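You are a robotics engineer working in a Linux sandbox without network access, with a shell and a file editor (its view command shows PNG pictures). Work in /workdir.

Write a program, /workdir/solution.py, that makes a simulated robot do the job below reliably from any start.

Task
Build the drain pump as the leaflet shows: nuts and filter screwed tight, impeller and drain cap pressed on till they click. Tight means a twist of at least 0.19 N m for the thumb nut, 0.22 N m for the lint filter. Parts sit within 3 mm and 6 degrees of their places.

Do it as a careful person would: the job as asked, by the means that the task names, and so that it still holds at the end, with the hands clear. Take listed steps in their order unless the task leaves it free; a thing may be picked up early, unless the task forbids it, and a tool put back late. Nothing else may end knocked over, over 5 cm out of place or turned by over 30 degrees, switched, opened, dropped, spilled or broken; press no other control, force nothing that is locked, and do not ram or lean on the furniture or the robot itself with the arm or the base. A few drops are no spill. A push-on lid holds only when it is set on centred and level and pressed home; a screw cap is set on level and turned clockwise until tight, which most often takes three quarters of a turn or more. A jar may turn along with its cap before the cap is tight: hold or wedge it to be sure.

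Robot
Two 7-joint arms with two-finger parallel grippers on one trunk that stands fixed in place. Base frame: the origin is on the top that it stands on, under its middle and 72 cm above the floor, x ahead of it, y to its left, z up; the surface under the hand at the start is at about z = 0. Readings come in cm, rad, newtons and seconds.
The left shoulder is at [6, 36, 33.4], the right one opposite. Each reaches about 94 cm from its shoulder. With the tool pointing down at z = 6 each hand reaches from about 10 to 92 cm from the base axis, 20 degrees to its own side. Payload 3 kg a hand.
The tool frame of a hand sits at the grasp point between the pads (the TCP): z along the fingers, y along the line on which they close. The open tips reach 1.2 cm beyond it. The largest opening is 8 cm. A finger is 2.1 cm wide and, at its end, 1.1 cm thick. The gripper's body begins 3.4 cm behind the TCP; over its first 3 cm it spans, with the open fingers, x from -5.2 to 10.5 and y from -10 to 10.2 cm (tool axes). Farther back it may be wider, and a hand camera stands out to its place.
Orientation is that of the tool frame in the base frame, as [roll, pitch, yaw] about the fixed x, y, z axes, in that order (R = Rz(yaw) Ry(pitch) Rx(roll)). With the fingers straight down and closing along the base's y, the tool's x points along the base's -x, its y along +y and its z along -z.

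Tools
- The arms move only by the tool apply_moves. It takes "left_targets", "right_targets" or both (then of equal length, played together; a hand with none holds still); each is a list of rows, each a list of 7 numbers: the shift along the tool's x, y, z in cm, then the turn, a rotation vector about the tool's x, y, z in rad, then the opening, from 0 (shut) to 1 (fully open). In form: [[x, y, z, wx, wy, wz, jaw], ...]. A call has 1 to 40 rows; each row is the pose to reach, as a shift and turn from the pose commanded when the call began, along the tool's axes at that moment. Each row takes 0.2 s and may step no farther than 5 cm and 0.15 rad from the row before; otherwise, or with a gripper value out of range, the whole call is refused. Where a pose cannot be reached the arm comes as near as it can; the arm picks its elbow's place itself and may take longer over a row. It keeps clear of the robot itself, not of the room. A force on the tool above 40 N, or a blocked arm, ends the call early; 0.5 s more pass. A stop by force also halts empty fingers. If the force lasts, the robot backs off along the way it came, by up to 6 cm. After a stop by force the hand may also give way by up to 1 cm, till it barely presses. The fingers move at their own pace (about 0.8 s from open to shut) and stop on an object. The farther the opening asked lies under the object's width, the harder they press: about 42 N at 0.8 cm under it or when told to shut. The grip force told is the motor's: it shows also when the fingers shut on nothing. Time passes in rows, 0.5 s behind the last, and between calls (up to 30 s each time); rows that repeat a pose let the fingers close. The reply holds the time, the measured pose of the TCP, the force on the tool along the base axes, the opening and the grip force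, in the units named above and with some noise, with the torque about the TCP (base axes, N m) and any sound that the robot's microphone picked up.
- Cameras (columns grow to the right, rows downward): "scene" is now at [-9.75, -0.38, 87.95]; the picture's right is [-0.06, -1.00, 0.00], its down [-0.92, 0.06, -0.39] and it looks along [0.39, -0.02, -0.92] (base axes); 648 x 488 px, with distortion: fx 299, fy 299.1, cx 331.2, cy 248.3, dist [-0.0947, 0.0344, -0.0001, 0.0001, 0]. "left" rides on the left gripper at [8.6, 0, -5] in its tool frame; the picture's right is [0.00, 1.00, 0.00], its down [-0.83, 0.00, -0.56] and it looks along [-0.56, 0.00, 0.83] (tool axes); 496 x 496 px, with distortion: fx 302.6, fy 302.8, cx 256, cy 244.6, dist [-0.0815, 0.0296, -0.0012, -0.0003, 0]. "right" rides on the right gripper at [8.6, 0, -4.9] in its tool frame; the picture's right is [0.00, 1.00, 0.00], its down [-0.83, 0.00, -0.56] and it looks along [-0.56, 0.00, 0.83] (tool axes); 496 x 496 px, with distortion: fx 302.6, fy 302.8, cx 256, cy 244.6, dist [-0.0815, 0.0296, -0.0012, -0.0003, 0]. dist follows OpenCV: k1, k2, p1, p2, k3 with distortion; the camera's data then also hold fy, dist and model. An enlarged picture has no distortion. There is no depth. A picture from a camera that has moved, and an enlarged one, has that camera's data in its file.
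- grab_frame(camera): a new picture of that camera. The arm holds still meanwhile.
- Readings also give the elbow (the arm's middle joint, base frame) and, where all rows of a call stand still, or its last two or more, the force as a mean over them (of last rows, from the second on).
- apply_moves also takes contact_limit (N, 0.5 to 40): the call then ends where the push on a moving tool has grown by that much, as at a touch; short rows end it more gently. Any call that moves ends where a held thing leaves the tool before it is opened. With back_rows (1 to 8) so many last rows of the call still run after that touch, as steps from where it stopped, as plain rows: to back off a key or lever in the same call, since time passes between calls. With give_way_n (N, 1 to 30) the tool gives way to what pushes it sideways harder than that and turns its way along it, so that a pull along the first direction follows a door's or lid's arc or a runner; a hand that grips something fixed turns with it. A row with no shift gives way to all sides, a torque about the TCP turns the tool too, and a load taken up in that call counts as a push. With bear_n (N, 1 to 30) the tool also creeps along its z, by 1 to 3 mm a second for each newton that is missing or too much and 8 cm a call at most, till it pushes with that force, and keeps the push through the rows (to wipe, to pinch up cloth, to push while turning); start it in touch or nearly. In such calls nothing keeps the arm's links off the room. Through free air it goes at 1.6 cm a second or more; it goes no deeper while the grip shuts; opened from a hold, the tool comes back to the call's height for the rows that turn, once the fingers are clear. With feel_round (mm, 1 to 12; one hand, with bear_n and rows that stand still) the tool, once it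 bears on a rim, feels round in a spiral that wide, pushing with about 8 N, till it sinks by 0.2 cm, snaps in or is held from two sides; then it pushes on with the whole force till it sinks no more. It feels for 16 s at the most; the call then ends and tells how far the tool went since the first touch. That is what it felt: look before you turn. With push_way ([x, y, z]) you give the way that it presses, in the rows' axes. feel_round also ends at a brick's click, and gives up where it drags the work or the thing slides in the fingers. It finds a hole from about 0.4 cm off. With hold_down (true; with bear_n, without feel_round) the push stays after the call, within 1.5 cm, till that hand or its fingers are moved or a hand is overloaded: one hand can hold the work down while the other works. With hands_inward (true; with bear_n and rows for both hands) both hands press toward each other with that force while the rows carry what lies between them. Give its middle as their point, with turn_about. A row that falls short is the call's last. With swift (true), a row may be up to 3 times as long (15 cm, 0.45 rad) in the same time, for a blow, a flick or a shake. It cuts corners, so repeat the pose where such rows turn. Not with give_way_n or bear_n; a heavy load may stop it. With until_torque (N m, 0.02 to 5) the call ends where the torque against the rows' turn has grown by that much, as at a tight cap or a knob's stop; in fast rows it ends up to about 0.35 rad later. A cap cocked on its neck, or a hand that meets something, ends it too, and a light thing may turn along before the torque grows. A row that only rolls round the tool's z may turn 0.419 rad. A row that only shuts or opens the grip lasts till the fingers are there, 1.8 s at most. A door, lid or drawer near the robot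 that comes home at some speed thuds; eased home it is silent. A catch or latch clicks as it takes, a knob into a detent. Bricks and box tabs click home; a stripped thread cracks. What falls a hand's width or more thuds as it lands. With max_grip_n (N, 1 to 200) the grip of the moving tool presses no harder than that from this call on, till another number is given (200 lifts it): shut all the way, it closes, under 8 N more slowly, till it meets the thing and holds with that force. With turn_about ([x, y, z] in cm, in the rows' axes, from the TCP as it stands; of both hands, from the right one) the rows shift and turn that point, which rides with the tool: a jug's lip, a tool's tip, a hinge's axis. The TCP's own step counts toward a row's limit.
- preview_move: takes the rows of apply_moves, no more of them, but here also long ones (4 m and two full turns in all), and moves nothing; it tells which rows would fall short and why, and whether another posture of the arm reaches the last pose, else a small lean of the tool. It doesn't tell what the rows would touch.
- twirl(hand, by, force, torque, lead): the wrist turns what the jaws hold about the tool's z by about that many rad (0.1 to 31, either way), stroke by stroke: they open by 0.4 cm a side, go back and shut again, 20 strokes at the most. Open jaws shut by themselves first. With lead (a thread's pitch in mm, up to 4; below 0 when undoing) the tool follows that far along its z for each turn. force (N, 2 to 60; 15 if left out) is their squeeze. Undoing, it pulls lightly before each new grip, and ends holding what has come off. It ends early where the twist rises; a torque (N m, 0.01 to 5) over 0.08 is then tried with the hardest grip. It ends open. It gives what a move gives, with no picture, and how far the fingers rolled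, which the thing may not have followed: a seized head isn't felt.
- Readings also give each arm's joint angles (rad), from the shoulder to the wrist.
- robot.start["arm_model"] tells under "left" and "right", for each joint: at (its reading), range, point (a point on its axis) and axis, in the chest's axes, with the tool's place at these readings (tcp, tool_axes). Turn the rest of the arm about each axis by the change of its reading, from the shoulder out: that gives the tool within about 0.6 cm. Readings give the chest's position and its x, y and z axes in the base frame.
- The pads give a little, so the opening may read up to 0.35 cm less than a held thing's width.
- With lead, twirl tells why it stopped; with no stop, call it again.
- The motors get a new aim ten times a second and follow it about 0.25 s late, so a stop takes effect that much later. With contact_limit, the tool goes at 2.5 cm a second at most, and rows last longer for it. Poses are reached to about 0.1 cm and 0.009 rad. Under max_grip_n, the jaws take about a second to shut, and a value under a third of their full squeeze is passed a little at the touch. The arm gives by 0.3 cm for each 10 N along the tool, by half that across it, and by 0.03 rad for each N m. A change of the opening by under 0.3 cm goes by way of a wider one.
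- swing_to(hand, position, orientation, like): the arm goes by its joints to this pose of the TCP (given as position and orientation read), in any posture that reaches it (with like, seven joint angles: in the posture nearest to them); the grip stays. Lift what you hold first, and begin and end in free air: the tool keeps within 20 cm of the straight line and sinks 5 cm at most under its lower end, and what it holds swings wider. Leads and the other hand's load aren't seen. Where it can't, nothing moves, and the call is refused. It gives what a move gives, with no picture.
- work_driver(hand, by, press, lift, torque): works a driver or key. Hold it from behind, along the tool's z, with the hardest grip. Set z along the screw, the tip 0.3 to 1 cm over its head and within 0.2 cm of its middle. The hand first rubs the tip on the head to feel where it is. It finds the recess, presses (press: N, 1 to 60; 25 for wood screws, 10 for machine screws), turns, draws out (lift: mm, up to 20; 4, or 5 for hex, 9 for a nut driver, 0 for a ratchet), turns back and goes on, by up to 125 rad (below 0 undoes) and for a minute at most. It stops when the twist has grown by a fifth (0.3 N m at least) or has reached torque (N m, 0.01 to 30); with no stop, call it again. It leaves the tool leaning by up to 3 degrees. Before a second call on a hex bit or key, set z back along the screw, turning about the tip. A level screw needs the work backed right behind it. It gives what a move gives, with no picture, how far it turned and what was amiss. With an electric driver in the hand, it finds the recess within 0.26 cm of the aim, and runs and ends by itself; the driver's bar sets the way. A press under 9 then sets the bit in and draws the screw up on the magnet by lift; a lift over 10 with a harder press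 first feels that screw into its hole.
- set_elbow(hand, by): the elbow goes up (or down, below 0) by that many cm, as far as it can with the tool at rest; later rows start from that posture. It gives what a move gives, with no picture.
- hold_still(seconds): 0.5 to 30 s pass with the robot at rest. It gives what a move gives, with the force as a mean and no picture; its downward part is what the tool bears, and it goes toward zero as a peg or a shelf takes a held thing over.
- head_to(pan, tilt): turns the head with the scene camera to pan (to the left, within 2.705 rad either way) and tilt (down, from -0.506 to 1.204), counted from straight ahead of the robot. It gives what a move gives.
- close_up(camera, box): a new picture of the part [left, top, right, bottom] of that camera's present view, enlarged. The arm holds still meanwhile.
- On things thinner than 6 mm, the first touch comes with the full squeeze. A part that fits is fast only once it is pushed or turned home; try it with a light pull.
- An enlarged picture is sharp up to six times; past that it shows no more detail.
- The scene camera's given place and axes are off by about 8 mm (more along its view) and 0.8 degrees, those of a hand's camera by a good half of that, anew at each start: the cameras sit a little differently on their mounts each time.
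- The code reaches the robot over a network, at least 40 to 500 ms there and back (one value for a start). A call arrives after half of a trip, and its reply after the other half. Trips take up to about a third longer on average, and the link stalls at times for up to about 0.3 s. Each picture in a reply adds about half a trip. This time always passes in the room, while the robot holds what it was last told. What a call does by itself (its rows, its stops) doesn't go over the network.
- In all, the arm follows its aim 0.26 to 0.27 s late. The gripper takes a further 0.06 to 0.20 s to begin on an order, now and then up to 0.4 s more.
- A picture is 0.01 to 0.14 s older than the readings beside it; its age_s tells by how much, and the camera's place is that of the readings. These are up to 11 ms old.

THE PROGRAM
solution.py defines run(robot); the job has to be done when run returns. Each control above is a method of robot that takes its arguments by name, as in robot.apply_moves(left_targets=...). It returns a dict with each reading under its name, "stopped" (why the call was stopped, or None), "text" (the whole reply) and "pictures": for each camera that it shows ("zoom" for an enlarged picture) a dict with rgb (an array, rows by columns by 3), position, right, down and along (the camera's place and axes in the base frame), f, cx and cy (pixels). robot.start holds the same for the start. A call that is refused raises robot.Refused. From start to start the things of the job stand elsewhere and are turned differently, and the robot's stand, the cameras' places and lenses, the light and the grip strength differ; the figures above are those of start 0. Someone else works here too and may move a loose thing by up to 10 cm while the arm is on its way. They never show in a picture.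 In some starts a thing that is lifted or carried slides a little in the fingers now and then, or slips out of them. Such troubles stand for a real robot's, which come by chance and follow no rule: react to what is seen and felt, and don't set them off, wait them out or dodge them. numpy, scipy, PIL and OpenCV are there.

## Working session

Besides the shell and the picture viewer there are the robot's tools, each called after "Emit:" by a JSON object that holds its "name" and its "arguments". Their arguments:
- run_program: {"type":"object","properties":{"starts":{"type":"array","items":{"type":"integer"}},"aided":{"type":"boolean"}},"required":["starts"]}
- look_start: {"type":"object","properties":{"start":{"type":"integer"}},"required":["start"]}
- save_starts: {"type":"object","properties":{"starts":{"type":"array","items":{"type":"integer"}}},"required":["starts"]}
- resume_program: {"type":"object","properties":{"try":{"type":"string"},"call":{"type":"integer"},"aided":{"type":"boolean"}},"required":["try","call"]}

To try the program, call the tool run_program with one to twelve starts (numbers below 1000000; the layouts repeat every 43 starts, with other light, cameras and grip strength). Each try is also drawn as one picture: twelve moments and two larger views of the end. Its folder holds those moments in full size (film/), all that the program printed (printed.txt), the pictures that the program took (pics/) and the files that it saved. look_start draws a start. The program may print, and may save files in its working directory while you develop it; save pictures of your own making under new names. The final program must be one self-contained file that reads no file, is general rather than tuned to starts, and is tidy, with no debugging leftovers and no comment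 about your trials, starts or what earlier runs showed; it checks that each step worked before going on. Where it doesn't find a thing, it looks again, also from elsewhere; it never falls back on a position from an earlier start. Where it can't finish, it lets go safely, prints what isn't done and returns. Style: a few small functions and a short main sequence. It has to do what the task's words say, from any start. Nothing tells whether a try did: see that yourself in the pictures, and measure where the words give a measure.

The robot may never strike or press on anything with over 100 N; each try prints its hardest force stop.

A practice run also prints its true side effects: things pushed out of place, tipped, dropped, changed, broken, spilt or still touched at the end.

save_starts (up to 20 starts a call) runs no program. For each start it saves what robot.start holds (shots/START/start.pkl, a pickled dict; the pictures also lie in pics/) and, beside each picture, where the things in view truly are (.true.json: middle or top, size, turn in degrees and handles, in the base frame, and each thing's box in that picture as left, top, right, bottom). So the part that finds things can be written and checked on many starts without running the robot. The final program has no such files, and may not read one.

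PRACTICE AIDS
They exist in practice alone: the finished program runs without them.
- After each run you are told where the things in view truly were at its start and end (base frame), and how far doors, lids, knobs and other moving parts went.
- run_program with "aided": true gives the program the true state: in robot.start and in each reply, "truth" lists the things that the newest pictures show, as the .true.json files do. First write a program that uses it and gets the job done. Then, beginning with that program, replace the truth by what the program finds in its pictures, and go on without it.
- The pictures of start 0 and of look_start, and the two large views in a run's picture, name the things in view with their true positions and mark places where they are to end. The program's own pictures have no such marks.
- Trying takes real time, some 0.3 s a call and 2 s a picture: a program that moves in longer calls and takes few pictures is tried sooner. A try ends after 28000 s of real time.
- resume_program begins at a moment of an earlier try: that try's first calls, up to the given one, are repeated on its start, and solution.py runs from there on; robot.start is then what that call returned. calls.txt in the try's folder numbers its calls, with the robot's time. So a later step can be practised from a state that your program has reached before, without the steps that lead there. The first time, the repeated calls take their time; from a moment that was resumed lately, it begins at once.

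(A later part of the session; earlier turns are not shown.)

```bash
cd /workdir && cat src/d_room.py src/f_parts.py src/g_cell.py
```

```text
# ---------------------------------------------------------------- keeping clear

HEIGHTS = np.arange(0, 46, 1.5)       # at which the hand may cross the table
PARKED = np.array([-2.36, -.08, 0, 2.54, 0, .67, 0])      # pointing back, which turns the shoulder's bulges away from the work

# Upright capsules (x, y outward, from z, to z, radius): the mast, an arm's own foot, and the other arm when it is parked.
TRUNK = ((0, 0, 0, 16, 4.5), (-6, 0, 0, 99, 4.5), (6, 36, 0, 13, 10.1), (6, 36, 0, 33, 8),
         (6, -36, 0, 13, 10.5), (6, -36, 0, 70, 8.3), (11.7, -41.7, 33, 33, 8.3), (.3, -30.3, 33, 33, 8.3))


class Room:
    """A height map of everything that an arm must not touch."""
    CELL, CORNER, SIZE = .25, np.array([-20, -100]), (440, 800)

    def __init__(self, clouds, wall):
        self.heights = np.zeros(self.SIZE, np.float32)
        self.heights[int((wall - self.CORNER[0]) / self.CELL):] = 99
        points = np.vstack(clouds)
        cells = np.clip((points[:, :2] - self.CORNER) / self.CELL + .5, 0, np.subtract(self.SIZE, 1)).astype(int)
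        np.maximum.at(self.heights, tuple(cells.T), points[:, 2])
        self.widened = {}

    def above(self, points, margin):
        """How far the points are over whatever stands within the margin of them."""
        if margin not in self.widened:
            size = 2 * round(margin / self.CELL) + 1
            kernel = cv2.getStructuringElement(cv2.MORPH_ELLIPSE if margin < 6 else cv2.MORPH_RECT, (size, size))
            self.widened[margin] = cv2.dilate(self.heights, kernel)
        cells = (points[..., :2] - self.CORNER) / self.CELL
        return points[..., 2] - lookup(self.widened[margin], cells[..., 0], cells[..., 1])

    def headroom(self, arm, joints, margin, load):
        """For each posture, how far the hand, its load and the links are over the map."""
        hand, links = arm.bulk(joints, HAND, load)
        points = np.hstack([hand, links[:, 6:7] + WRIST])
        return np.minimum(self.above(points, margin).min(1), self.above(links, 5).min(1) - 6)


def apart(arm, joints, load):
    """For each posture, how far the arm and its load stay from the mast, from its own foot and from the parked arm."""
    hand, links = arm.bulk(joints, HAND_OUTLINE, load[::5])
    gaps = []
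    for x, y, low, high, radius in TRUNK:
        for points, girth in (hand, 0), (links, 6):
            axis = points.clip((x, y * arm.outward, low), (x, y * arm.outward, high))
            gaps.append(norm(points - axis).min(1) - radius - girth)
    return np.min(gaps, 0)


def raised(tool, height, slant):
    """A pose higher up than another, on a line that slants away from the nearer shoulder."""
    rise, wrist = max(0, height - tool[2, 3]), tool[:2, 3] - 12 * tool[:2, 2]
    return shift(*unit(wrist - (6, 36 * np.sign(wrist[1]))) * slant * rise, rise) @ tool


def ladder(arm, room, tool, joints, load):
    """The slant and the posture for each of the heights that a straight move up from a pose can reach."""
    rungs = [(0, joints)] * int((HEIGHTS <= tool[2, 3]).sum())
    start, first = len(rungs), joints[None]
    for slant in 0, .4, .9, -.4:
        if len(rungs) < len(HEIGHTS):
            postures, fine = arm.solve(np.array([raised(tool, height, slant) for height in HEIGHTS[start:]]), joints)
            fine &= postures[:, 3] < max(2.95, joints[3] + .02)
            fine &= room.headroom(arm, postures, .25, load) > min(0, room.headroom(arm, first, .25, load)[0] - .5)
            fine &= apart(arm, postures, load) > min(0, apart(arm, first, load)[0] - .2)
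            rungs += [(slant, posture) for posture in postures[len(rungs) - start:fine.cumprod().sum()]]
    return rungs


def drawn_in(joints):
    """A posture with the hand high up and near the shoulder, on the side to which another posture reaches."""
    return np.array([np.clip(joints[0] + joints[2], -1.6, .8), -.52, 0, 2.46, 0, 1.2, joints[6]])


def route(arm, room, tool, joints, load, lowest):
    """The lowest way to a pose: straight up, through some postures across, and straight down."""
    def clear(up, down, vias, margin, air):
        corners = np.array([ups[up][1], *vias, downs[down][1]])
        way = np.vstack(np.linspace(corners[:-1], corners[1:], 30))
        return room.headroom(arm, way, margin, load).min() > air and apart(arm, way, load).min() > near

    ups, downs = ladder(arm, room, arm.tool, arm.joints, load), ladder(arm, room, tool, joints, load)
    near = min(2, apart(arm, np.array([arm.joints, joints, ups[-1][1], downs[-1][1]]), load).min() - .3)
    levels = sorted({(min(level, len(ups) - 1), min(level, len(downs) - 1))
                     for level in range(np.searchsorted(HEIGHTS, lowest), len(HEIGHTS), 2)})
    leave, arrive = drawn_in(arm.joints), drawn_in(joints)
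    for vias in [], [arrive], [leave], [leave, arrive]:
        if any(clear(*level, vias, 1., .7) for level in levels[::-3]):
            for (margin, air), (up, down) in product(((2., 2.5), (1., .7)), levels):
                if clear(up, down, vias, margin, air):
                    slant, posture = downs[down]
                    return raised(arm.tool, HEIGHTS[up], ups[up][0]), [*vias, posture], raised(tool, HEIGHTS[down], slant)


# ---------------------------------------------------------------- the parts

WOOD, BLUE, PAPER = (180, 150, 110), (82, 93, 100), (180, 170, 150)      # in the light that the parts' colours hold for
# The tilts and turns in which the housing can lie on its side, on its pipes and ears.
SPRAWLS = ((113, 170), (73, 50), (68, -72), (68, 88), (63, 178), (79, 174), (115, 21), (119, -21), (142, -21),
           (90, -132), (43, -130))


@dataclass(eq=False)
class Part:
    name: str
    shape: list
    colour: tuple
    girth: tuple              # from which height to which it is widest, and how wide
    lies: tuple               # the tilts at which it can lie on its side
    hold: np.ndarray          # the tool's pose on it when it goes in
    width: float              # the fingers' gap then
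    seat: np.ndarray          # its place on the motor
    mouth: float              # how far over its seat it first meets the pump
    drop: float               # how far over its seat the hand has brought it in
    yaws: tuple               # the headings over the motor at which the hand has room
    period: int = 1           # the turn about its axis after which it is the same
    onto: list = None         # the shape of the part that guides it, if that is not the motor
    place: np.ndarray = None  # where it was last known to be
    lost: bool = True
    mounted: bool = False
    moves: int = 0            # how often it has been put down elsewhere

    def __post_init__(self):
        self.skin = skin(self.shape)
        self.middle = np.array([0, 0, self.skin[:, 2].max() / 2])
        self.radius = norm(self.skin - self.middle).max()
        self.plain = .72 - .03 * self.radius      # the share of its edges that leaves no doubt; big parts have faint ones
        self.two_sided = self.shape in (SEAL, RED_RING, GREEN_RING)

    def centre(self, place=None):
        return carry(self.place if place is None else place, self.middle[None])[0]

    @property
    def tilt(self):
        return angle(self.place[:3, 2], UP)


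def pinch(height, yaw=0, pitch=0, across=0.):
    """The tool's pose with its fingertips at a height on the part's axis."""
    return shift(z=height) @ hand_down(yaw, pitch) @ shift(-across, 0, -1.15)


def parts_in_order():
    between, around = (78, 102, 258, 282), tuple(range(0, 360, 15))
    return [
        Part("rotor", ROTOR, (50, 46, 43), (.2, 3.2, 1.92), (92, 74),
             pinch(6.1), .74, shift(z=2.2), 4.2, 1.55, between),
        Part("bearing", BEARING, (134, 100, 39), (.6, 1.6, 2.8), (55, 38, 90),
             pinch(1.05, 0, -10, .45), 2.8, shift(z=5.6), 3.6, 2.4, between, onto=ROTOR),
        Part("shaft seal", SEAL, (58, 91, 145), (0, .9, 2.2), (90, 38, 55),
             pinch(.42, 0, -10, .45), 2.2, shift(z=7.2), 2., 1.3, between, onto=ROTOR),
        Part("impeller", IMPELLER, (164, 133, 52), (0, 1.3, 3.8), (90, 38, 150),
             pinch(.9, 45), 2.2, shift(z=8.1), 1.1, .7, between, 90, onto=ROTOR),
        Part("red seal", RED_RING, (159, 64, 52), (0, .4, 5.8), (),
             pinch(0, 0, -9, .45), 5.8, shift(z=6.2), 3.8, 2.88, between),
        Part("housing", HOUSING, (90, 90, 84), (0, 7.5, 5.8), (90,),
             pinch(6.2, 90), 5.8, shift(z=6.6), 2., 0, (90, 270), 360),
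        *(Part(side + " nut", NUT, (74, 70, 67), (1.2, 2.4, 2.45), (70, 90),
               pinch(1.35), 2.45, shift(0, y, 14.1), 1.22, .55, around) for side, y in (("left", ROD), ("right", -ROD))),
        Part("green seal", GREEN_RING, (64, 115, 70), (0, .4, 5.8), (),
             pinch(0), 5.8, shift(z=14.1), .62, .2, between, onto=HOUSING),
        Part("filter", FILTER, (189, 180, 160), (3.7, 4.7, 5.8), (74, 132),
             pinch(5.9), 1.25, shift(z=10.83), 3.9, 1, around, 180, onto=HOUSING),
        Part("drain cap", CAP, (159, 75, 28), (0, 1.7, 1.8), (90,),
             pinch(.85, 0, 30), 1.8, shift(z=6.6) @ pose(NIPPLE), 1, .6, (25, 20, 30, 15), onto=HOUSING)]


# ---------------------------------------------------------------- the workplace

class Cell:
    """The robot, and what is known of the things around it.  One arm works while the other is parked."""

    def __init__(self, robot):
        self.robot, self.parts = robot, parts_in_order()
        self.arms = [Arm(robot, "left"), Arm(robot, "right")]
        self.cameras = {arm: Camera(robot, arm.side, arm) for arm in self.arms}
        self.scene = Camera(robot, "scene")
        self.motor = self.board = self.leaflet = self.arm = self.held = self.in_hand = None
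        self.setbacks = Trouble, robot.Refused, ValueError, cv2.error      # the last two: a picture that cannot be fitted

    def pump(self, without=None):
        """The shape of what is built so far, in the motor's frame."""
        return MOTOR + [body for part in self.parts if part.mounted and part is not without
                        for body in moved(part.shape, part.seat)]

    def hover(self, part):
        """How far over its seat a part is clear of the pump."""
        return max(skin(self.pump())[:, 2].max() + 1.5 - part.seat[2, 3], part.mouth + 4)

    def loose(self, without=None):
        """The parts that are known to lie about."""
        return [part for part in self.parts if not part.lost and not part.mounted and part not in (without, self.held)]

    def on_board(self, points):
        """How far some points are inside the board's edge."""
        local = carry(inv(self.board), points)
        return np.minimum(local - BOARD[0].low, BOARD[0].high - local)[:, :2].min(1)

    def nearer_arm(self, point):
        return self.arms[int(point[1] < 0)]

    def ground(self):
        """The map of what a loose part can stand on."""
        return Room([carry(self.board, skin(BOARD + RAILS)), carry(self.motor, skin(MOTOR[1:2]))], wall=89)

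    def room(self, without=None, pump=True):
        """The map of all that stands on the table."""
        clouds = [carry(self.board, skin(BOARD + RAILS + CUP)), carry(self.leaflet, skin(LEAFLET))]
        if pump:
            clouds.append(carry(self.motor, skin(self.pump() + COILS)))
        for part in self.loose(without):
            clouds += [carry(shift(x, y) @ part.place, part.skin) for x in (-.2, .2) for y in (-.2, .2)]
        return Room(clouds, wall=self.leaflet[0, 3] + 4)

    def load(self, gap):
        """The fingers and what they hold, as points in the tool frame."""
        return np.vstack([finger_points(gap)] + ([carry(self.in_hand, self.held.skin[::5])] if self.held else []))

    def before(self, tool, part):
        """From where the hand comes to put a part down, or, along its fingers, to take one."""
        if part is self.held:
            return shift(z=3) @ tool
        return tool @ shift(z=min(0, carry(inv(tool) @ part.place, part.skin)[:, 2].min()) - 3)

    def check(self, reply, touch=False):
        """Raises trouble if the held part has slipped out, or a move was cut short that was not meant to touch."""
        if self.held and (self.arm.gap < .3 or "left the tool" in (reply["stopped"] or "")):
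            part, self.held = self.held, None
            part.place, part.lost = self.arm.tool @ self.in_hand, True
            part.mounted = norm((part.place - self.motor @ part.seat)[:2, 3]) < 1
            raise Trouble(f"the {part.name} slipped out of the fingers")
        if reply["stopped"] and not touch:
            raise Trouble(reply["stopped"])

    def move(self, tool, **options):
        self.check(self.arm.go(tool, **options))
        if norm((self.arm.tool - tool)[:3, 3]) > .8:
            self.arm.shunned.append(tool)
            raise Trouble(f"the {self.arm.side} arm falls short")

    def travel(self, arm, tools, costs=0., part=None):
        """Takes the hand to the handiest of some poses that it has room for, or to just before it, and tells which.

        It stops before a pose in which a part is to be taken or put down.
        """
        if arm is not self.arm:
            self.park()
            self.arm = arm
        room, load, tools = self.room(), self.load(arm.gap if self.held else arm.opening), np.array(tools)
        joints, fit = postures(arm, self.room(part) if part else room, tools, load)
        costs = costs + fit + .15 * norm(joints - arm.joints)
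        for index in np.argsort(costs)[:min(12, np.isfinite(costs).sum())]:
            goal = self.before(tools[index], part) if part else tools[index]
            for lowest in 12 * any(other.lost for other in self.parts), 21:
                way = route(arm, room, goal, arm.solve(goal[None], joints[index])[0][0], load, lowest)
                if not way:
                    break
                with suppress(self.robot.Refused):
                    self.follow(*way, goal)
                    return index
            else:
                arm.shunned.append(tools[index])
        raise Trouble(f"the {arm.side} arm finds no way there")

    def follow(self, up, postures, across, end):
        arm = self.arm
        if up[2, 3] > arm.tool[2, 3] + .1 or not self.held and abs(arm.gap - arm.opening) > .5:
            self.move(up)
        for posture in postures[:-1]:
            self.check(arm.swing(posture))
        if abs(postures[-1] - arm.joints).max() > .3:
            self.check(arm.swing(postures[-1], across))
        elif across[2, 3] > end[2, 3] + .1:
            self.move(across)
        self.move(end, hold=1)

    def clear_the_view(self):
        for arm in self.arms:
            self.arm = arm
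            self.move(pose((42, arm.tool[1, 3], 40), rotvec(arm.tool)), step=4.5)
            for posture in drawn_in(arm.joints), PARKED:
                self.check(arm.swing(posture))
        self.arm = None

    def park(self):
        if self.arm:
            self.travel(self.arm, self.arm.chain(PARKED[None])[0])
        self.arm = None


def postures(arm, room, tools, load):
    """Joint angles for some tool poses, and how tight each is; endless where the arm has no room or reach."""
    joints, tightness = np.zeros((len(tools), 7)), np.full(len(tools), np.inf)
    for swivel in 0, .6, -.6:
        todo = np.flatnonzero(np.isinf(tightness))
        if len(todo):
            joints[todo], possible = arm.solve(tools[todo], swivel=swivel)
            gap = np.zeros(len(tools))
            gap[todo] = apart(arm, joints[todo], load)
            todo, reach = todo[possible & (gap[todo] > 0)], norm((arm.chain(joints)[1][:, 5] - arm.pivots[0])[:, :2])
            twisted = np.maximum(abs(swivel), 2 * abs(joints[:, 2]) - 1) + 2 * (abs(joints[:, 4]) - 1).clip(0)
            cramped = .3 * (31 - reach).clip(0) + (25 - reach).clip(0) + .6 * (4 - gap).clip(0) + 4 * (1 - gap).clip(0)
            awkward = twisted + cramped + .5 * (joints[:, 5] < .2)
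            for margin, air, cost in (1., -15, np.inf), (.25, .04, 3), (.5, .04, 1), (1., .04, .4), (2., .04, 0):
                if len(todo):
                    todo = todo[room.headroom(arm, joints[todo], margin, load) > air]
                    tightness[todo] = cost + awkward[todo]
    for tool in arm.shunned:
        tightness += 5 * np.exp(-(norm((tools - tool)[:, :3, 3]) / 5) ** 2 - (norm(rotvec(tools @ inv(tool))) / .35) ** 2)
    return joints, tightness
```

```bash
cd /workdir && cat src/i_handle.py
```

```text
# ---------------------------------------------------------------- picking up

@dataclass
class Grip:
    arm: Arm
    tool: np.ndarray
    width: float
    final: bool               # whether the part can go in as it is held


@contextmanager
def trying(grip):
    """A grip that ends in trouble is the last choice from then on."""
    try:
        yield
    except Trouble:
        grip.arm.shunned.append(grip.tool)
        raise


def seatings(base, part, in_hand, height):
    """The tool poses that hold a part at a height over its seat, turned so that the hand has room."""
    seat, tool = base @ shift(z=height) @ part.seat, inv(in_hand)
    turns = [0] if part.period == 360 else np.array(part.yaws) - heading(tool[:3, 0])
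    return np.array([seat @ spin(turn) @ tool for turn in turns])


def final_holds(cell, part):
    """For each arm, the tool poses on a part with which it can put that in, each with how much worse than the best it is."""
    room, load, holds = cell.room(part, pump=False), finger_points(part.width), {arm: [] for arm in cell.arms}
    for arm, turn in product(cell.arms, range(0, 360, np.clip(part.period, 10, 180))):
        hold = spin(turn) @ part.hold
        if turn == 0 or part.period == 360:
            tightness = postures(arm, room, seatings(cell.motor, part, inv(hold), cell.hover(part)), load)[1].min()
        holds[arm] += [(shift(z=rise) @ hold, tightness + 8 * rise) for rise in ((0, .2) if part.shape in RINGS else (0,))]
    best = min(cost for arm in cell.arms for _, cost in holds[arm])
    return {arm: [(hold, 2 * (cost - best)) for hold, cost in holds[arm] if cost < np.inf] for arm in cell.arms}


def handiest(cell, part, arm, choice, room, load):
    """The cost of the best of some tool poses at a part that an arm can come down to, and that pose; each has its own cost."""
    if choice:
        tools, costs = map(np.array, zip(*choice))
        joints, tightness = postures(arm, room, tools, load)
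        costs = costs + tightness + .15 * norm(joints - arm.joints)
        for index in np.argsort(costs)[:min(10, np.isfinite(costs).sum())]:
            hover = cell.before(tools[index], part)
            posture, possible = arm.solve(hover[None], joints[index])
            if possible[0] and min(room.headroom(arm, posture, .25, load), apart(arm, posture, load)) > 0:
                if len(ladder(arm, room, hover, posture[0], load)) > len(HEIGHTS) / 2:
                    return costs[index], tools[index]
    return np.inf, None


def righting(axis):
    """The hand's pitch that best stands up an axis given in the tool frame, and the tilt that is left then."""
    pitch = np.clip(np.degrees(np.arctan2(axis[0], -axis[2])), *PITCHES)
    return pitch, angle(hand_down(0, pitch)[:3, :3] @ axis, UP)


def cross_grips(part, room, width):
    """The tool poses that close level on a part however it lies, and what is bad about each.

    With a width that is more than the part's own, they may close on it askew.
    """
    low, high, girth = part.girth
    band, lean = carry(part.place, np.linspace(low, high, 20)[:, None] * UP), heading(part.place[:3, 2])
    offsets = np.array([shift(-across, 0, -depth) for across in np.linspace(-.6, .6, 7)
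                        for depth in np.linspace(0, 1 + (high - low) / 2, 16)])
    pads, body = finger_points(width + 1.2), carry(part.place, part.skin)
    yaws = (lean, lean + 180) if 6 < part.tilt < 174 and width == girth else range(0, 360, 15)
    for yaw, pitch in product(yaws, np.linspace(*PITCHES, 9)):
        deepest = pose(band.mean(0)) @ hand_down(yaw, pitch)
        tools, points = deepest @ offsets, carry(inv(deepest), body)
        x, _, z = carry(inv(tools), band).T
        touch = ((abs(x) < .8) & (abs(z - .35) < .8)).mean(0) * (high - low)
        x, _, z = (points[abs(points[:, 1]) > width / 2 + .2] - offsets[:, None, :3, 3]).T
        fitting = (touch > min(.2, .3 * (high - low))) & ~((abs(x) < 1.3) & (z < 1.4)).any(0)
        fitting &= (points[:, 2] + 1.1 * (abs(points[:, 0]) > 4)).min() > offsets[:, 2, 3] - 2.9
        righted, left = righting(part.place[:3, 2] @ tools[0, :3, :3])
        costs = left / 4 + (abs(pitch) + abs(righted)) / 80 + abs(offsets[:, 0, 3]) + 4 * (min(high - low, .9) - touch).clip(0)
        tools, costs = tools[fitting], costs[fitting]
        points, off_foot = carry(tools, pads), norm(abs(tools[:, :2, 3]) - (6, 36)).clip(0, 18)
        for margin, tightness in (.5, 0), (.25, 1):
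            clear = room.above(points, margin).min(1, initial=1) > .08
            if clear.any():
                for best in {np.where(clear, costs - pull * off_foot, np.inf).argmin() for pull in (0, 2, 8)}:
                    yield tools[best], costs[best] + tightness
                break


def plan_grip(cell, part):
    """The handiest grip on a part: one in which it can go in, or else one for setting it up elsewhere."""
    best, grip, room = np.inf, None, cell.room(part)
    for final, width, drawback in ((True, part.width, 0), (False, part.girth[2], 5 + 3 * part.moves),
                                   (False, min(6.7, 2 * part.radius + .3), 30)):
        if best < drawback + 2 or final and part.tilt > (30 if part.shape is HOUSING else 1):
            continue
        if final:
            choices = {arm: [(part.place @ hold, cost) for hold, cost in holds] for arm, holds in final_holds(cell, part).items()}
        else:
            choices = dict.fromkeys(cell.arms, list(cross_grips(part, room, width)))
        for arm, choice in choices.items():
            cost, tool = handiest(cell, part, arm, choice, room, finger_points(width + 1.2))
            if (cost := cost + drawback + 1.5 * (arm is not cell.arm)) < best:
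                best, grip = cost, Grip(arm, tool, width, final)
    return grip


def examine(cell, part):
    """Finds from near by how a part lies, and gives the pictures; none if it is not where it was."""
    grip, spot, views = plan_grip(cell, part), part.centre(), []
    arm = grip.arm if grip else cell.nearer_arm(spot)
    yaw = heading(grip.tool[:3, 0] if grip else spot - cell.motor[:3, 3])
    for turn, enough in (0, part.plain), (70, part.plain - .15):
        views.insert(0, look_from(cell, arm, spot, 15, part.radius + 3.5, yaw + turn, past=surroundings(cell, part, spot, 9)[1:]))
        place, score = make_out(cell, part, views, spot, 3)
        print('   far %.2f' % score, part.centre(place), round(angle(place[:3, 2], UP)))  # dev
        if score > enough:
            part.place = place
            return views
    part.lost = True


def search(cell, part):
    """Looks everywhere for a part, and gives near pictures of it."""
    refuted = []
    for views in lookouts(cell, cell.motor[:3, 3] + (10, 0, 0) if part.place is None else part.centre()):
        for tilts in (0,), (20, 180, *part.lies):
            for place, score in candidates(cell, part, views, tilts, 4)[:2]:
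                print('   candidate %.2f' % score, part.centre(place), round(angle(place[:3, 2], UP)))  # dev
                if score > .42 and sum(norm(part.centre(place) - spot) < 2 for spot in refuted) < 1 + (score > .6):
                    refuted.append(part.centre(place))
                    part.place, part.lost = place, False
                    if near := examine(cell, part):
                        return near
    raise Missing(f"the {part.name} is nowhere to be seen")


def make_room(cell, part):
    """Sets aside a neighbour that keeps the hand from a part, and gives the grip that this allows."""
    for other in sorted(cell.loose(part), key=lambda other: norm(other.centre() - part.centre()))[:4]:
        other.lost = True
        helps, other.lost = plan_grip(cell, part), False
        if helps and plan_grip(cell, other):
            take(cell, other, approach(cell, other))
            set_up(cell, other, away_from=part)
            if grip := plan_grip(cell, part):
                return grip
    raise Trouble(f"there is no room for the fingers at the {part.name}")


def confirm(cell, part, views):
    """Tells whether a part shows in the first of some views, and fits it anew.  Drops views that disagree with that one."""
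    part.place, others = polish(cell, part, views, part.place)[0], surroundings(cell, part, part.centre(), 6)
    score = refine(views[:1], part.shape, part.place, [.05] * 3 + [0] * 3, others)[1]
    print('   near %.2f' % score, part.centre(), round(part.tilt), cell.arm.side)  # dev
    if score < part.plain - .1:
        place, better = make_out(cell, part, views[:1], part.centre(), .5)
        print('   alone %.2f' % better, part.centre(place), round(angle(place[:3, 2], UP)))  # dev
        if better > max(score + .1, part.plain - .1) and norm(part.centre(place) - part.centre()) < .7:
            part.place, score = place, better
            del views[1:]
    return score > .4


def approach(cell, part):
    """Looks at a part from nearer and nearer; ends with the open fingers over it, and gives the grip."""
    views = not part.lost and examine(cell, part) or search(cell, part)
    for _ in range(3):
        grip = plan_grip(cell, part) or make_room(cell, part)
        grip.arm.opening, seen, camera = grip.width + 1.2, part.place, cell.cameras[grip.arm]
        with trying(grip):
            cell.travel(grip.arm, [grip.tool], part=part)
            views = [camera.look(part.centre(), part.radius + 1.5), *(view for view in views if view.camera is camera)]
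            if not confirm(cell, part, views):
                raise Trouble(f"the {part.name} is not where it was just seen")
        if angle(seen[:3, 2], part.place[:3, 2]) < 5 and norm(part.centre(seen) - part.centre()) < .3:
            slid = np.maximum(part.centre() - part.centre(seen), (-1, -1, 0))
            turn = part.place @ inv(seen) if part.period > 1 and (grip.final or part.tilt < 1) else pose(slid)
            return Grip(grip.arm, turn @ grip.tool, grip.width, grip.final)
    raise Trouble(f"the pictures of the {part.name} do not agree")


def take(cell, part, grip):
    arm = grip.arm
    with trying(grip):
        cell.move(grip.tool @ shift(z=-.9), contact_limit=8)
        touched = bool(arm.go(grip.tool, step=.25, hold=1, contact_limit=5)["stopped"]) or arm.push > 2.2
        short = (arm.tool - grip.tool)[2, 3]
        if short > .3:
            raise Trouble(f"the fingers have met something at the {part.name}")
        settle(cell, shift(z=touched * (short + .08)) @ grip.tool, .08)
        arm.ease()
        arm.go(arm.tool, opening=0)
        print('   gap', arm.gap, grip.width, touched)  # dev
        if not (grip.width - .5 if grip.final else .5) < arm.gap < grip.width + .3:
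            let_go(cell, widen=max(1, grip.width + 1 - arm.gap))
            raise Trouble(f"the fingers did not close on the {part.name}")
    cell.held, cell.in_hand = part, inv(arm.tool) @ part.place
    cell.in_hand[1, 3] -= carry(cell.in_hand, part.middle[None])[0, 1]
    cell.move(arm.lifted(2.5), step=1.5)


def let_go(cell, rise=4., widen=1.):
    arm, cell.held = cell.arm, None
    arm.ease()
    arm.go(arm.tool, opening=arm.gap + widen)
    cell.move(shift(z=rise) @ arm.tool, hold=1)


def free_spots(cell, part, away_from):
    """Level spots with room around them, the best first."""
    room, spots = cell.room(part), np.mgrid[16:52:2, -44:45:2, 0:1].reshape(3, -1).T.astype(float)
    local = carry(inv(cell.board), spots)
    edge = np.maximum(abs(local[:, 0] - 2) - 12.5, abs(local[:, 1]) - 31)
    spots[:, 2] = (edge < 0) * cell.board[2, 3]
    free = sum(room.above(spots, margin) > -low for margin, low in ((4, .2), (6, 1.2), (6, 3.5), (9, 3.5), (12, 3.5)))
    costs = .05 * norm(spots - part.centre()) + .05 * norm(spots - cell.motor[:3, 3]) - free
    costs += .2 * (34 - norm(abs(spots[:, :2]) - (6, 36))).clip(0)
    if away_from:
        costs += (15 + part.radius - norm(spots - away_from.centre())).clip(0)
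    fitting = (abs(edge) > part.radius + 1) & (room.above(spots, round(part.radius + 2.5)) > -.2)
    return spots[fitting][np.argsort(costs[fitting])]


def retaking(arm, room, places, holds, width):
    """For each of some places of a part, the cost of the best of some holds on it."""
    tools, costs = map(np.array, zip(*holds or [(np.eye(4), np.inf)]))
    tightness = postures(arm, room, (places[:, None] @ tools).reshape(-1, 4, 4), finger_points(width + 1.2))[1]
    return (tightness.reshape(len(places), -1) + costs).min(1).clip(0, 30)


def set_up(cell, part, away_from=None):
    """Puts the held part down on a free spot, as upright as the hand can turn it, and with room for the next grip."""
    arm, (pitch, left) = cell.arm, righting(cell.in_hand[:3, 2])
    room, load, holds, plans = cell.room(), cell.load(arm.gap + 1), final_holds(cell, part), []
    turned = np.array([hand_down(yaw, pitch) for yaw in range(0, 360, 15)])
    offsets = [pose((*-part.centre(tool @ cell.in_hand)[:2], .1 - carry(tool, load)[:, 2].min())) for tool in turned]
    upright = np.array([spin(heading((tool @ cell.in_hand)[:3, 0])) for tool in turned[:None if part.period > 1 else 1]])
    for spot in free_spots(cell, part, away_from)[:75:3]:
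        tools = pose(spot) @ offsets @ turned
        costs = np.min([retaking(other, room, pose(spot) @ upright, holds[other], part.width) for other in cell.arms], 0)
        if left > 10:
            next_hold = tip(sum(PITCHES) - 2 * pitch)
            costs = costs + retaking(arm, room, pose(spot + 1.5 * UP) @ turned, [(next_hold, 0)], part.girth[2])
        cost = handiest(cell, part, arm, list(zip(tools, costs + np.zeros(len(tools)))), room, load)[0]
        if cost < np.inf:
            plans.append((cost + .1 * len(plans), tools, costs))
        if cost < 2 + .3 * len(plans):
            break
    if not plans:
        raise Trouble(f"there is no free spot for the {part.name}")
    _, tools, costs = min(plans, key=lambda plan: plan[0])
    tool = tools[cell.travel(arm, tools, costs, part)]
    arm.go(shift(z=-.15) @ tool, step=.3, hold=1, contact_limit=3)
    part.place, part.moves = arm.tool @ cell.in_hand, part.moves + 1
    print('   set up', part.centre(), round(part.tilt), '%.2f' % (arm.tool - tool)[2, 3])  # dev
    let_go(cell)


def pick_up(cell, part):
    """Takes a part in the grip in which it goes in, setting it up on a free spot first where that is needed."""
    for _ in range(6):
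        grip = approach(cell, part)
        take(cell, part, grip)
        if grip.final:
            return
        set_up(cell, part)
    raise Trouble(f"the {part.name} does not stand up")


def settle(cell, tool, within=.045):
    """Takes out what friction has left of a move."""
    arm = cell.arm
    for _ in range(5):
        error = inv(arm.tool) @ tool
        if norm(error[:3, 3]) < within and norm(rotvec(error)) < .012 or arm.push > 6:
            break
        cell.move(arm.tool @ pose(.6 * error[:3, 3], .6 * rotvec(error)), hold=1)
```

```bash
cd /workdir && cat src/j_fit.py src/k_main.py
```

```text
# ---------------------------------------------------------------- putting in

def sight_held(cell):
    """Measures how the part sits between the fingers, for it may have slid."""
    part, tool, before = cell.held, cell.arm.tool, cell.in_hand
    view = cell.cameras[cell.arm].look(part.centre(tool @ before), part.radius + 1.2)
    play, others = [.3, .1, .3, .04, .15, .1 * (part.period > 1)], moved(cell.pump(), cell.motor)
    place, score = refine([view], part.shape, tool @ before, play, others, axes=tool)
    if score < part.plain + .05:
        slides = [shift(x, 0, z) @ tip(pitch) for x, z, pitch in product((0, -.5, .5), (0, .5, -.4), (0, -12, 12))]
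        other, better = max((refine([view], part.shape, tool @ slide @ before, play, others, axes=tool) for slide in slides),
                            key=lambda fit: fit[1])
        print('   held? %.2f %.2f' % (score, better))  # dev
        if better > score + .08:
            place, score = other, better
    cell.in_hand, planned = inv(tool) @ place, inv(part.hold)
    slid = part.centre(cell.in_hand) - part.centre(before)
    print('   held %.2f' % score, slid, np.degrees(rotvec(cell.in_hand @ inv(before))))  # dev
    if score < .35 or angle(cell.in_hand[:3, 2], planned[:3, 2]) > 6 or norm((cell.in_hand - planned)[:3, 3]) > .55:
        raise Trouble(f"the {part.name} has slid between the fingers")
    if part.shape in RINGS:
        cell.in_hand = pose(slid) @ before
    if norm(slid) < .2:
        cell.in_hand = pose(-slid * [.5, 0, .5]) @ cell.in_hand


def sight_pump(cell, views, part):
    """Measures where the pump is, and gives the motor's place as the part's guide would have it."""
    base, score = refine(views, cell.pump(), cell.motor, [.3, .3, .01, 0, 0, .003], moved(COILS, cell.motor))
    print('   motor %.2f' % score, base[:3, 3] - cell.motor[:3, 3], '%.2f' % heading(base[:3, 0]), end=' ')  # dev
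    for guide in cell.parts:
        if guide.shape is part.onto:
            others = moved(cell.pump(without=guide), base)
            place, seen = refine(views, guide.shape, base @ guide.seat, [.15, .15, .01, 0, 0, .003 * (guide.period > 1)], others)
            print('guide %.2f' % seen, (inv(base) @ place)[:3, 3], end='')  # dev
            base, score = place @ inv(guide.seat), max(score, seen)
    print()  # dev
    if score < .25:
        raise Trouble("the pump is not where it was")
    return base


def line_up(cell, part):
    """Brings the held part to just over where it goes in.  Gives the tool's pose for the part on its seat."""
    way = cell.travel(cell.arm, seatings(cell.motor, part, cell.in_hand, cell.hover(part)))
    camera, views, base = cell.cameras[cell.arm], [], cell.motor
    for height, radius in (part.mouth + 1.5, 9), (part.mouth + .3, 5):
        sight_held(cell)
        views.append(camera.look((base @ part.seat)[:3, 3] + min(part.mouth, 2) * UP, radius))
        views[-1].screens += moved(part.shape, cell.arm.tool @ cell.in_hand)
        base = sight_pump(cell, views, part)
        tool = seatings(base, part, cell.in_hand, height)[way]
        cell.move(tool, step=2, hold=1, contact_limit=8)
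    settle(cell, tool)
    return shift(z=-height) @ tool


def put_in(cell, part):
    """Lowers the held part into its place, and feels for the way where it catches."""
    arm = cell.arm
    for _ in range(3):
        seat, arm.clicked = line_up(cell, part), False
        for _ in range(2):
            goal = shift(*(arm.tool - seat)[:2, 3], part.drop - .05) @ seat
            cell.check(arm.go(goal, step=.25, hold=1, contact_limit=4), touch=True)
            print('   down %.2f' % (arm.tool - seat)[2, 3], rel(cell, arm.tool @ cell.in_hand))  # dev
            if (arm.tool - seat)[2, 3] > part.drop + .15 and part.shape is not RED_RING:
                cell.check(r := arm.bear(5, feel_round=3), touch=True)
                print('   felt %.2f' % (arm.tool - seat)[2, 3], rel(cell, arm.tool @ cell.in_hand), why(r))  # dev
            if part.shape is RED_RING and (arm.tool - seat)[2, 3] < part.drop + .15:
                settle(cell, shift(z=(arm.tool - seat)[2, 3]) @ seat, .06)
            *aside, height = (arm.tool - seat)[:3, 3]
            if height < max(part.drop + .15, .3) and norm(aside) < (.2 if part.shape is RED_RING else .6):
                part.place, part.mounted, cell.held = arm.tool @ cell.in_hand, True, None
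                return
            if height > part.mouth - .25 or norm(aside) > .2:
                break
        arm.shunned.append(arm.tool)
        cell.move(shift(z=part.mouth + 2 - height) @ arm.tool, step=.5)
    raise Trouble(f"the {part.name} does not go in")


def height_on_pump(cell, part):
    """How far over its seat a part is seen to be.  Measures the motor too."""
    arm, views, point = cell.arm, [], part.centre(cell.motor @ part.seat)
    for turn, enough in (0, part.plain - .05), (180, part.plain - .2):
        if turn or norm((arm.tool[:3, 3] - point)[:2]) > 2:
            look_from(cell, arm, point, 14, 9, heading(arm.tool[:3, 0]) + turn)
        views += [cell.cameras[arm].look(point, radius) for radius in (11, part.radius + 2)]
        motor, score = refine(views[::2], cell.pump(part), cell.motor, [.3, .3, .01, 0, 0, .02],
                              moved(COILS + moved(part.shape, part.seat), cell.motor), .35)
        print('   motor %.2f' % score, motor[:3, 3] - cell.motor[:3, 3], '%.2f' % heading(motor[:3, 0]), end=' ')  # dev
        if score > .4:
            cell.motor = motor
        else:
            refind_motor(cell, arm)
        seat, others = cell.motor @ part.seat, moved(cell.pump(part) + COILS, cell.motor)
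        guesses = [seat @ shift(z=height) @ spin(around)
                   for height in np.arange(0, part.mouth + .5, .4) for around in range(0, part.period % 360 or 1, 10)]
        guesses[1:] = [place for reach in (.2, 1.5) for place in match(views[-1], part.shape, guesses, reach, others)[:4]]
        play = [.1, .1, .2, .05, .05, .3 * (part.period > 1)]
        fits = [refine(views[1::2], part.shape, guess, play, others) for guess in guesses]
        part.place, score = max(fits, key=lambda fit: fit[1] - .05 * norm((fit[0] - seat)[:3, 3]))
        print('sits %.2f' % score, rel(cell, part.place))  # dev
        if score > enough and (turn or norm((part.place - seat)[:3, 3]) < .3):
            part.lost = False
            return (part.place - seat)[2, 3]
    part.mounted, part.lost = False, True
    raise Trouble(f"the {part.name} is not on the pump")


# ---------------------------------------------------------------- making fast

def press_home(cell):
    """Presses harder and harder, till the part under or between the fingers has clicked."""
    arm = cell.arm
    for force in 6, 12, 20, 28:
        r = arm.bear(force, 5)
        print('   press', force, '%.2f' % arm.tool[2, 3], r[arm.side + '_force'], r.get('heard'), why(r))  # dev
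        if arm.clicked:
            break
    return arm.clicked


def nudge_tight(arm, twist):
    """Turns on in small steps what the shut fingers hold, and tells whether the wrist has come to feel a twist."""
    felt = 0
    for _ in range(14):
        r = reply = arm.roll(.03, .02)
        print('   nudge %.2f q7 %.2f' % (arm.tool[2, 3], arm.joints[6]), r[arm.side + '_force'], r[arm.side + '_moment'], r.get('heard'), why(r))  # dev
        felt = max(felt, abs(reply[arm.side + "_moment"][2]))
        if felt > twist or arm.roll_left() < 0:
            break
    return felt > .85 * twist


def tighten_nut(cell):
    """Runs the nut between the fingers down its rod till it is tight.  One that is taken anew is tried first."""
    arm = cell.arm
    if arm.opening:
        arm.go(arm.tool, opening=0)
        if nudge_tight(arm, NUT_TWIST):
            return True
    for _ in range(6):
        reply = arm.read(cell.robot.twirl(hand=arm.side, by=12, force=15, torque=NUT_TWIST, lead=1))
        print('   twirl %.2f' % arm.tool[2, 3], reply.get('fingers rolled'), reply.get('strokes'), arm.gap, reply.get('heard'), why(reply))  # dev
        if reply["stopped"]:
            break
    return "rose to the torque" in (reply["stopped"] or "")


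def regrip(cell):
    """Lets go of the filter's tab, turns back by half a turn above it, and takes it again."""
    arm = cell.arm
    arm.ease()
    over = shift(z=3) @ arm.tool
    arm.go(arm.tool, opening=3.2)
    cell.move(over)
    cell.check(arm.roll(-np.pi, .4))
    cell.move(over @ spin(180), hold=1)
    cell.move(shift(z=-3) @ over @ spin(180), step=.5, hold=1, contact_limit=5)
    settle(cell, shift(z=-3) @ over @ spin(180), .08)
    arm.go(arm.tool, opening=0)


def tighten_filter(cell):
    """Screws in the filter between the fingers by its tab, stroke by stroke, till it is tight."""
    arm = cell.arm
    arm.go(arm.tool, opening=0)
    for _ in range(12):
        if arm.roll_left() < .3:
            regrip(cell)
            print('   gap', arm.gap)  # dev
        if not .9 < arm.gap < 1.5:
            break
        r = reply = arm.roll(min(3, arm.roll_left()), .14, bear_n=5, until_torque=.1)
        print('   roll %.2f q7 %.2f' % (arm.tool[2, 3], arm.joints[6]), r[arm.side + '_force'], r[arm.side + '_moment'], r.get('heard'), why(r))  # dev
        if reply["stopped"] and nudge_tight(arm, FILTER_TWIST):
            return True
    return False


def fasten(cell, part):
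    """Screws or presses home a part that the fingers are at, if it needs that, and lets go.  Tells if it is fast."""
    if part.shape is NUT:
        fast = tighten_nut(cell)
    elif part.shape is FILTER:
        fast = tighten_filter(cell)
    elif part.shape is CAP or cell.arm.gap < .3:
        fast = press_home(cell)
    else:
        fast = part.shape is not IMPELLER or cell.arm.clicked
    let_go(cell, 6, max(1, 3 - cell.arm.gap))
    return fast and (part.shape is not CAP or cell.arm.clicked)


def reach_for(cell, part):
    """Brings the open fingers round a part on the pump that is screwed, the shut ones onto any other."""
    arm, upright = cell.arm, pose(part.place[:3, 3]) @ spin(heading(part.place[:3, 0]))
    if part.shape in (NUT, FILTER):
        arm.opening = part.width + 1
        tools = [upright @ spin(turn) @ part.hold for turn in range(0, 360, max(part.period, 15))]
    else:
        arm.opening, pitch = 0, 30 * (part.shape is CAP)
        tools = [pose(part.place[:3, 3]) @ pinch(2 * part.middle[2], heading(cell.motor[:3, 0]) + yaw, pitch, -pitch / 45)
                 for yaw in part.yaws]
    tool = tools[cell.travel(arm, shift(z=6) @ np.array(tools))]
    cell.move(shift(z=1.6) @ tool, hold=1, contact_limit=8)
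    settle(cell, shift(z=1.6) @ tool)
    arm.go(tool, step=.25, hold=1, contact_limit=4)


# ---------------------------------------------------------------- the job

def get_clear(cell):
    """After trouble: gets the hand away from what it was at, and empty."""
    arm = cell.arm or cell.arms[0]
    arm.ease()
    if not cell.held:
        arm.go(arm.tool, opening=arm.gap + .8)
    arm.go(arm.lifted(np.clip(26 - arm.tool[2, 3], 0, 5)), step=1.5)
    if arm.tool[0, 3] > 44:
        arm.go(arm.lifted(max(0, 24 - arm.tool[2, 3])))
        arm.go(shift(44 - arm.tool[0, 3]) @ arm.tool, contact_limit=10)
    if cell.held:
        set_up(cell, cell.held)


def report(part, height, fast):
    state = "tight" if part.shape in (NUT, FILTER) else "in"
    if part.shape in (IMPELLER, CAP):
        state = "clicked home" if fast else "pressed on, but no click was heard"
    print(f"{part.name}: {state}, {10 * height:+.1f} mm from its seat")


def install(cell, part):
    """Takes a part from where it lies to its place, again and again if need be, till it is fast and seen to sit there."""
    fast = False
    for attempt in range(12):
        try:
            if attempt:
                get_clear(cell)
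                refind_motor(cell, cell.arm or cell.arms[0])
            if not part.mounted:
                pick_up(cell, part)
                checkpoint(cell, part.name + ' held')  # dev
                put_in(cell, part)
                checkpoint(cell, part.name + ' in')  # dev
                fast = fasten(cell, part)
            height = height_on_pump(cell, part)
            if part.shape in (SEAL, IMPELLER, NUT, FILTER, CAP) and (height > .3 or not fast and part.shape is not SEAL):
                reach_for(cell, part)
                fast = fasten(cell, part)
                height = height_on_pump(cell, part)
            print('   RESULT', part.name, fast, '%.2f' % height)  # dev
            if height > (1.3 if part.shape is RED_RING else .55 if part.shape in (ROTOR, HOUSING) else .3):
                part.mounted = part.shape in (NUT, FILTER) and height < part.drop
                raise Trouble(f"the {part.name} sits too high")
            if fast or part.shape not in (NUT, FILTER):
                return report(part, height, fast)
        except cell.setbacks as trouble:
            print("Trying again:", trouble)
    raise Missing(f"the {part.name} cannot be fitted")


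def withdraw(cell):
    """Puts down what the hand may still hold, and takes the arm away from the work."""
    for attempt in range(3):
        try:
            if attempt or cell.held:
                get_clear(cell)
            return cell.park()
        except cell.setbacks as trouble:
            print("Cannot withdraw:", trouble)


def run(robot):
    cell = Cell(robot)
    steps = cell.parts[:8] + cell.parts[6:7] + cell.parts[8:]      # the first nut is tried again after the second
    try:
        prepare(cell)
        while steps:
            install(cell, steps[0])
            del steps[0]
        print("The pump is built.")
    except (Missing, *cell.setbacks) as trouble:
        print(f"Stopped: {trouble}.  Not done:", ", ".join(dict.fromkeys(part.name for part in steps)))
    withdraw(cell)
```

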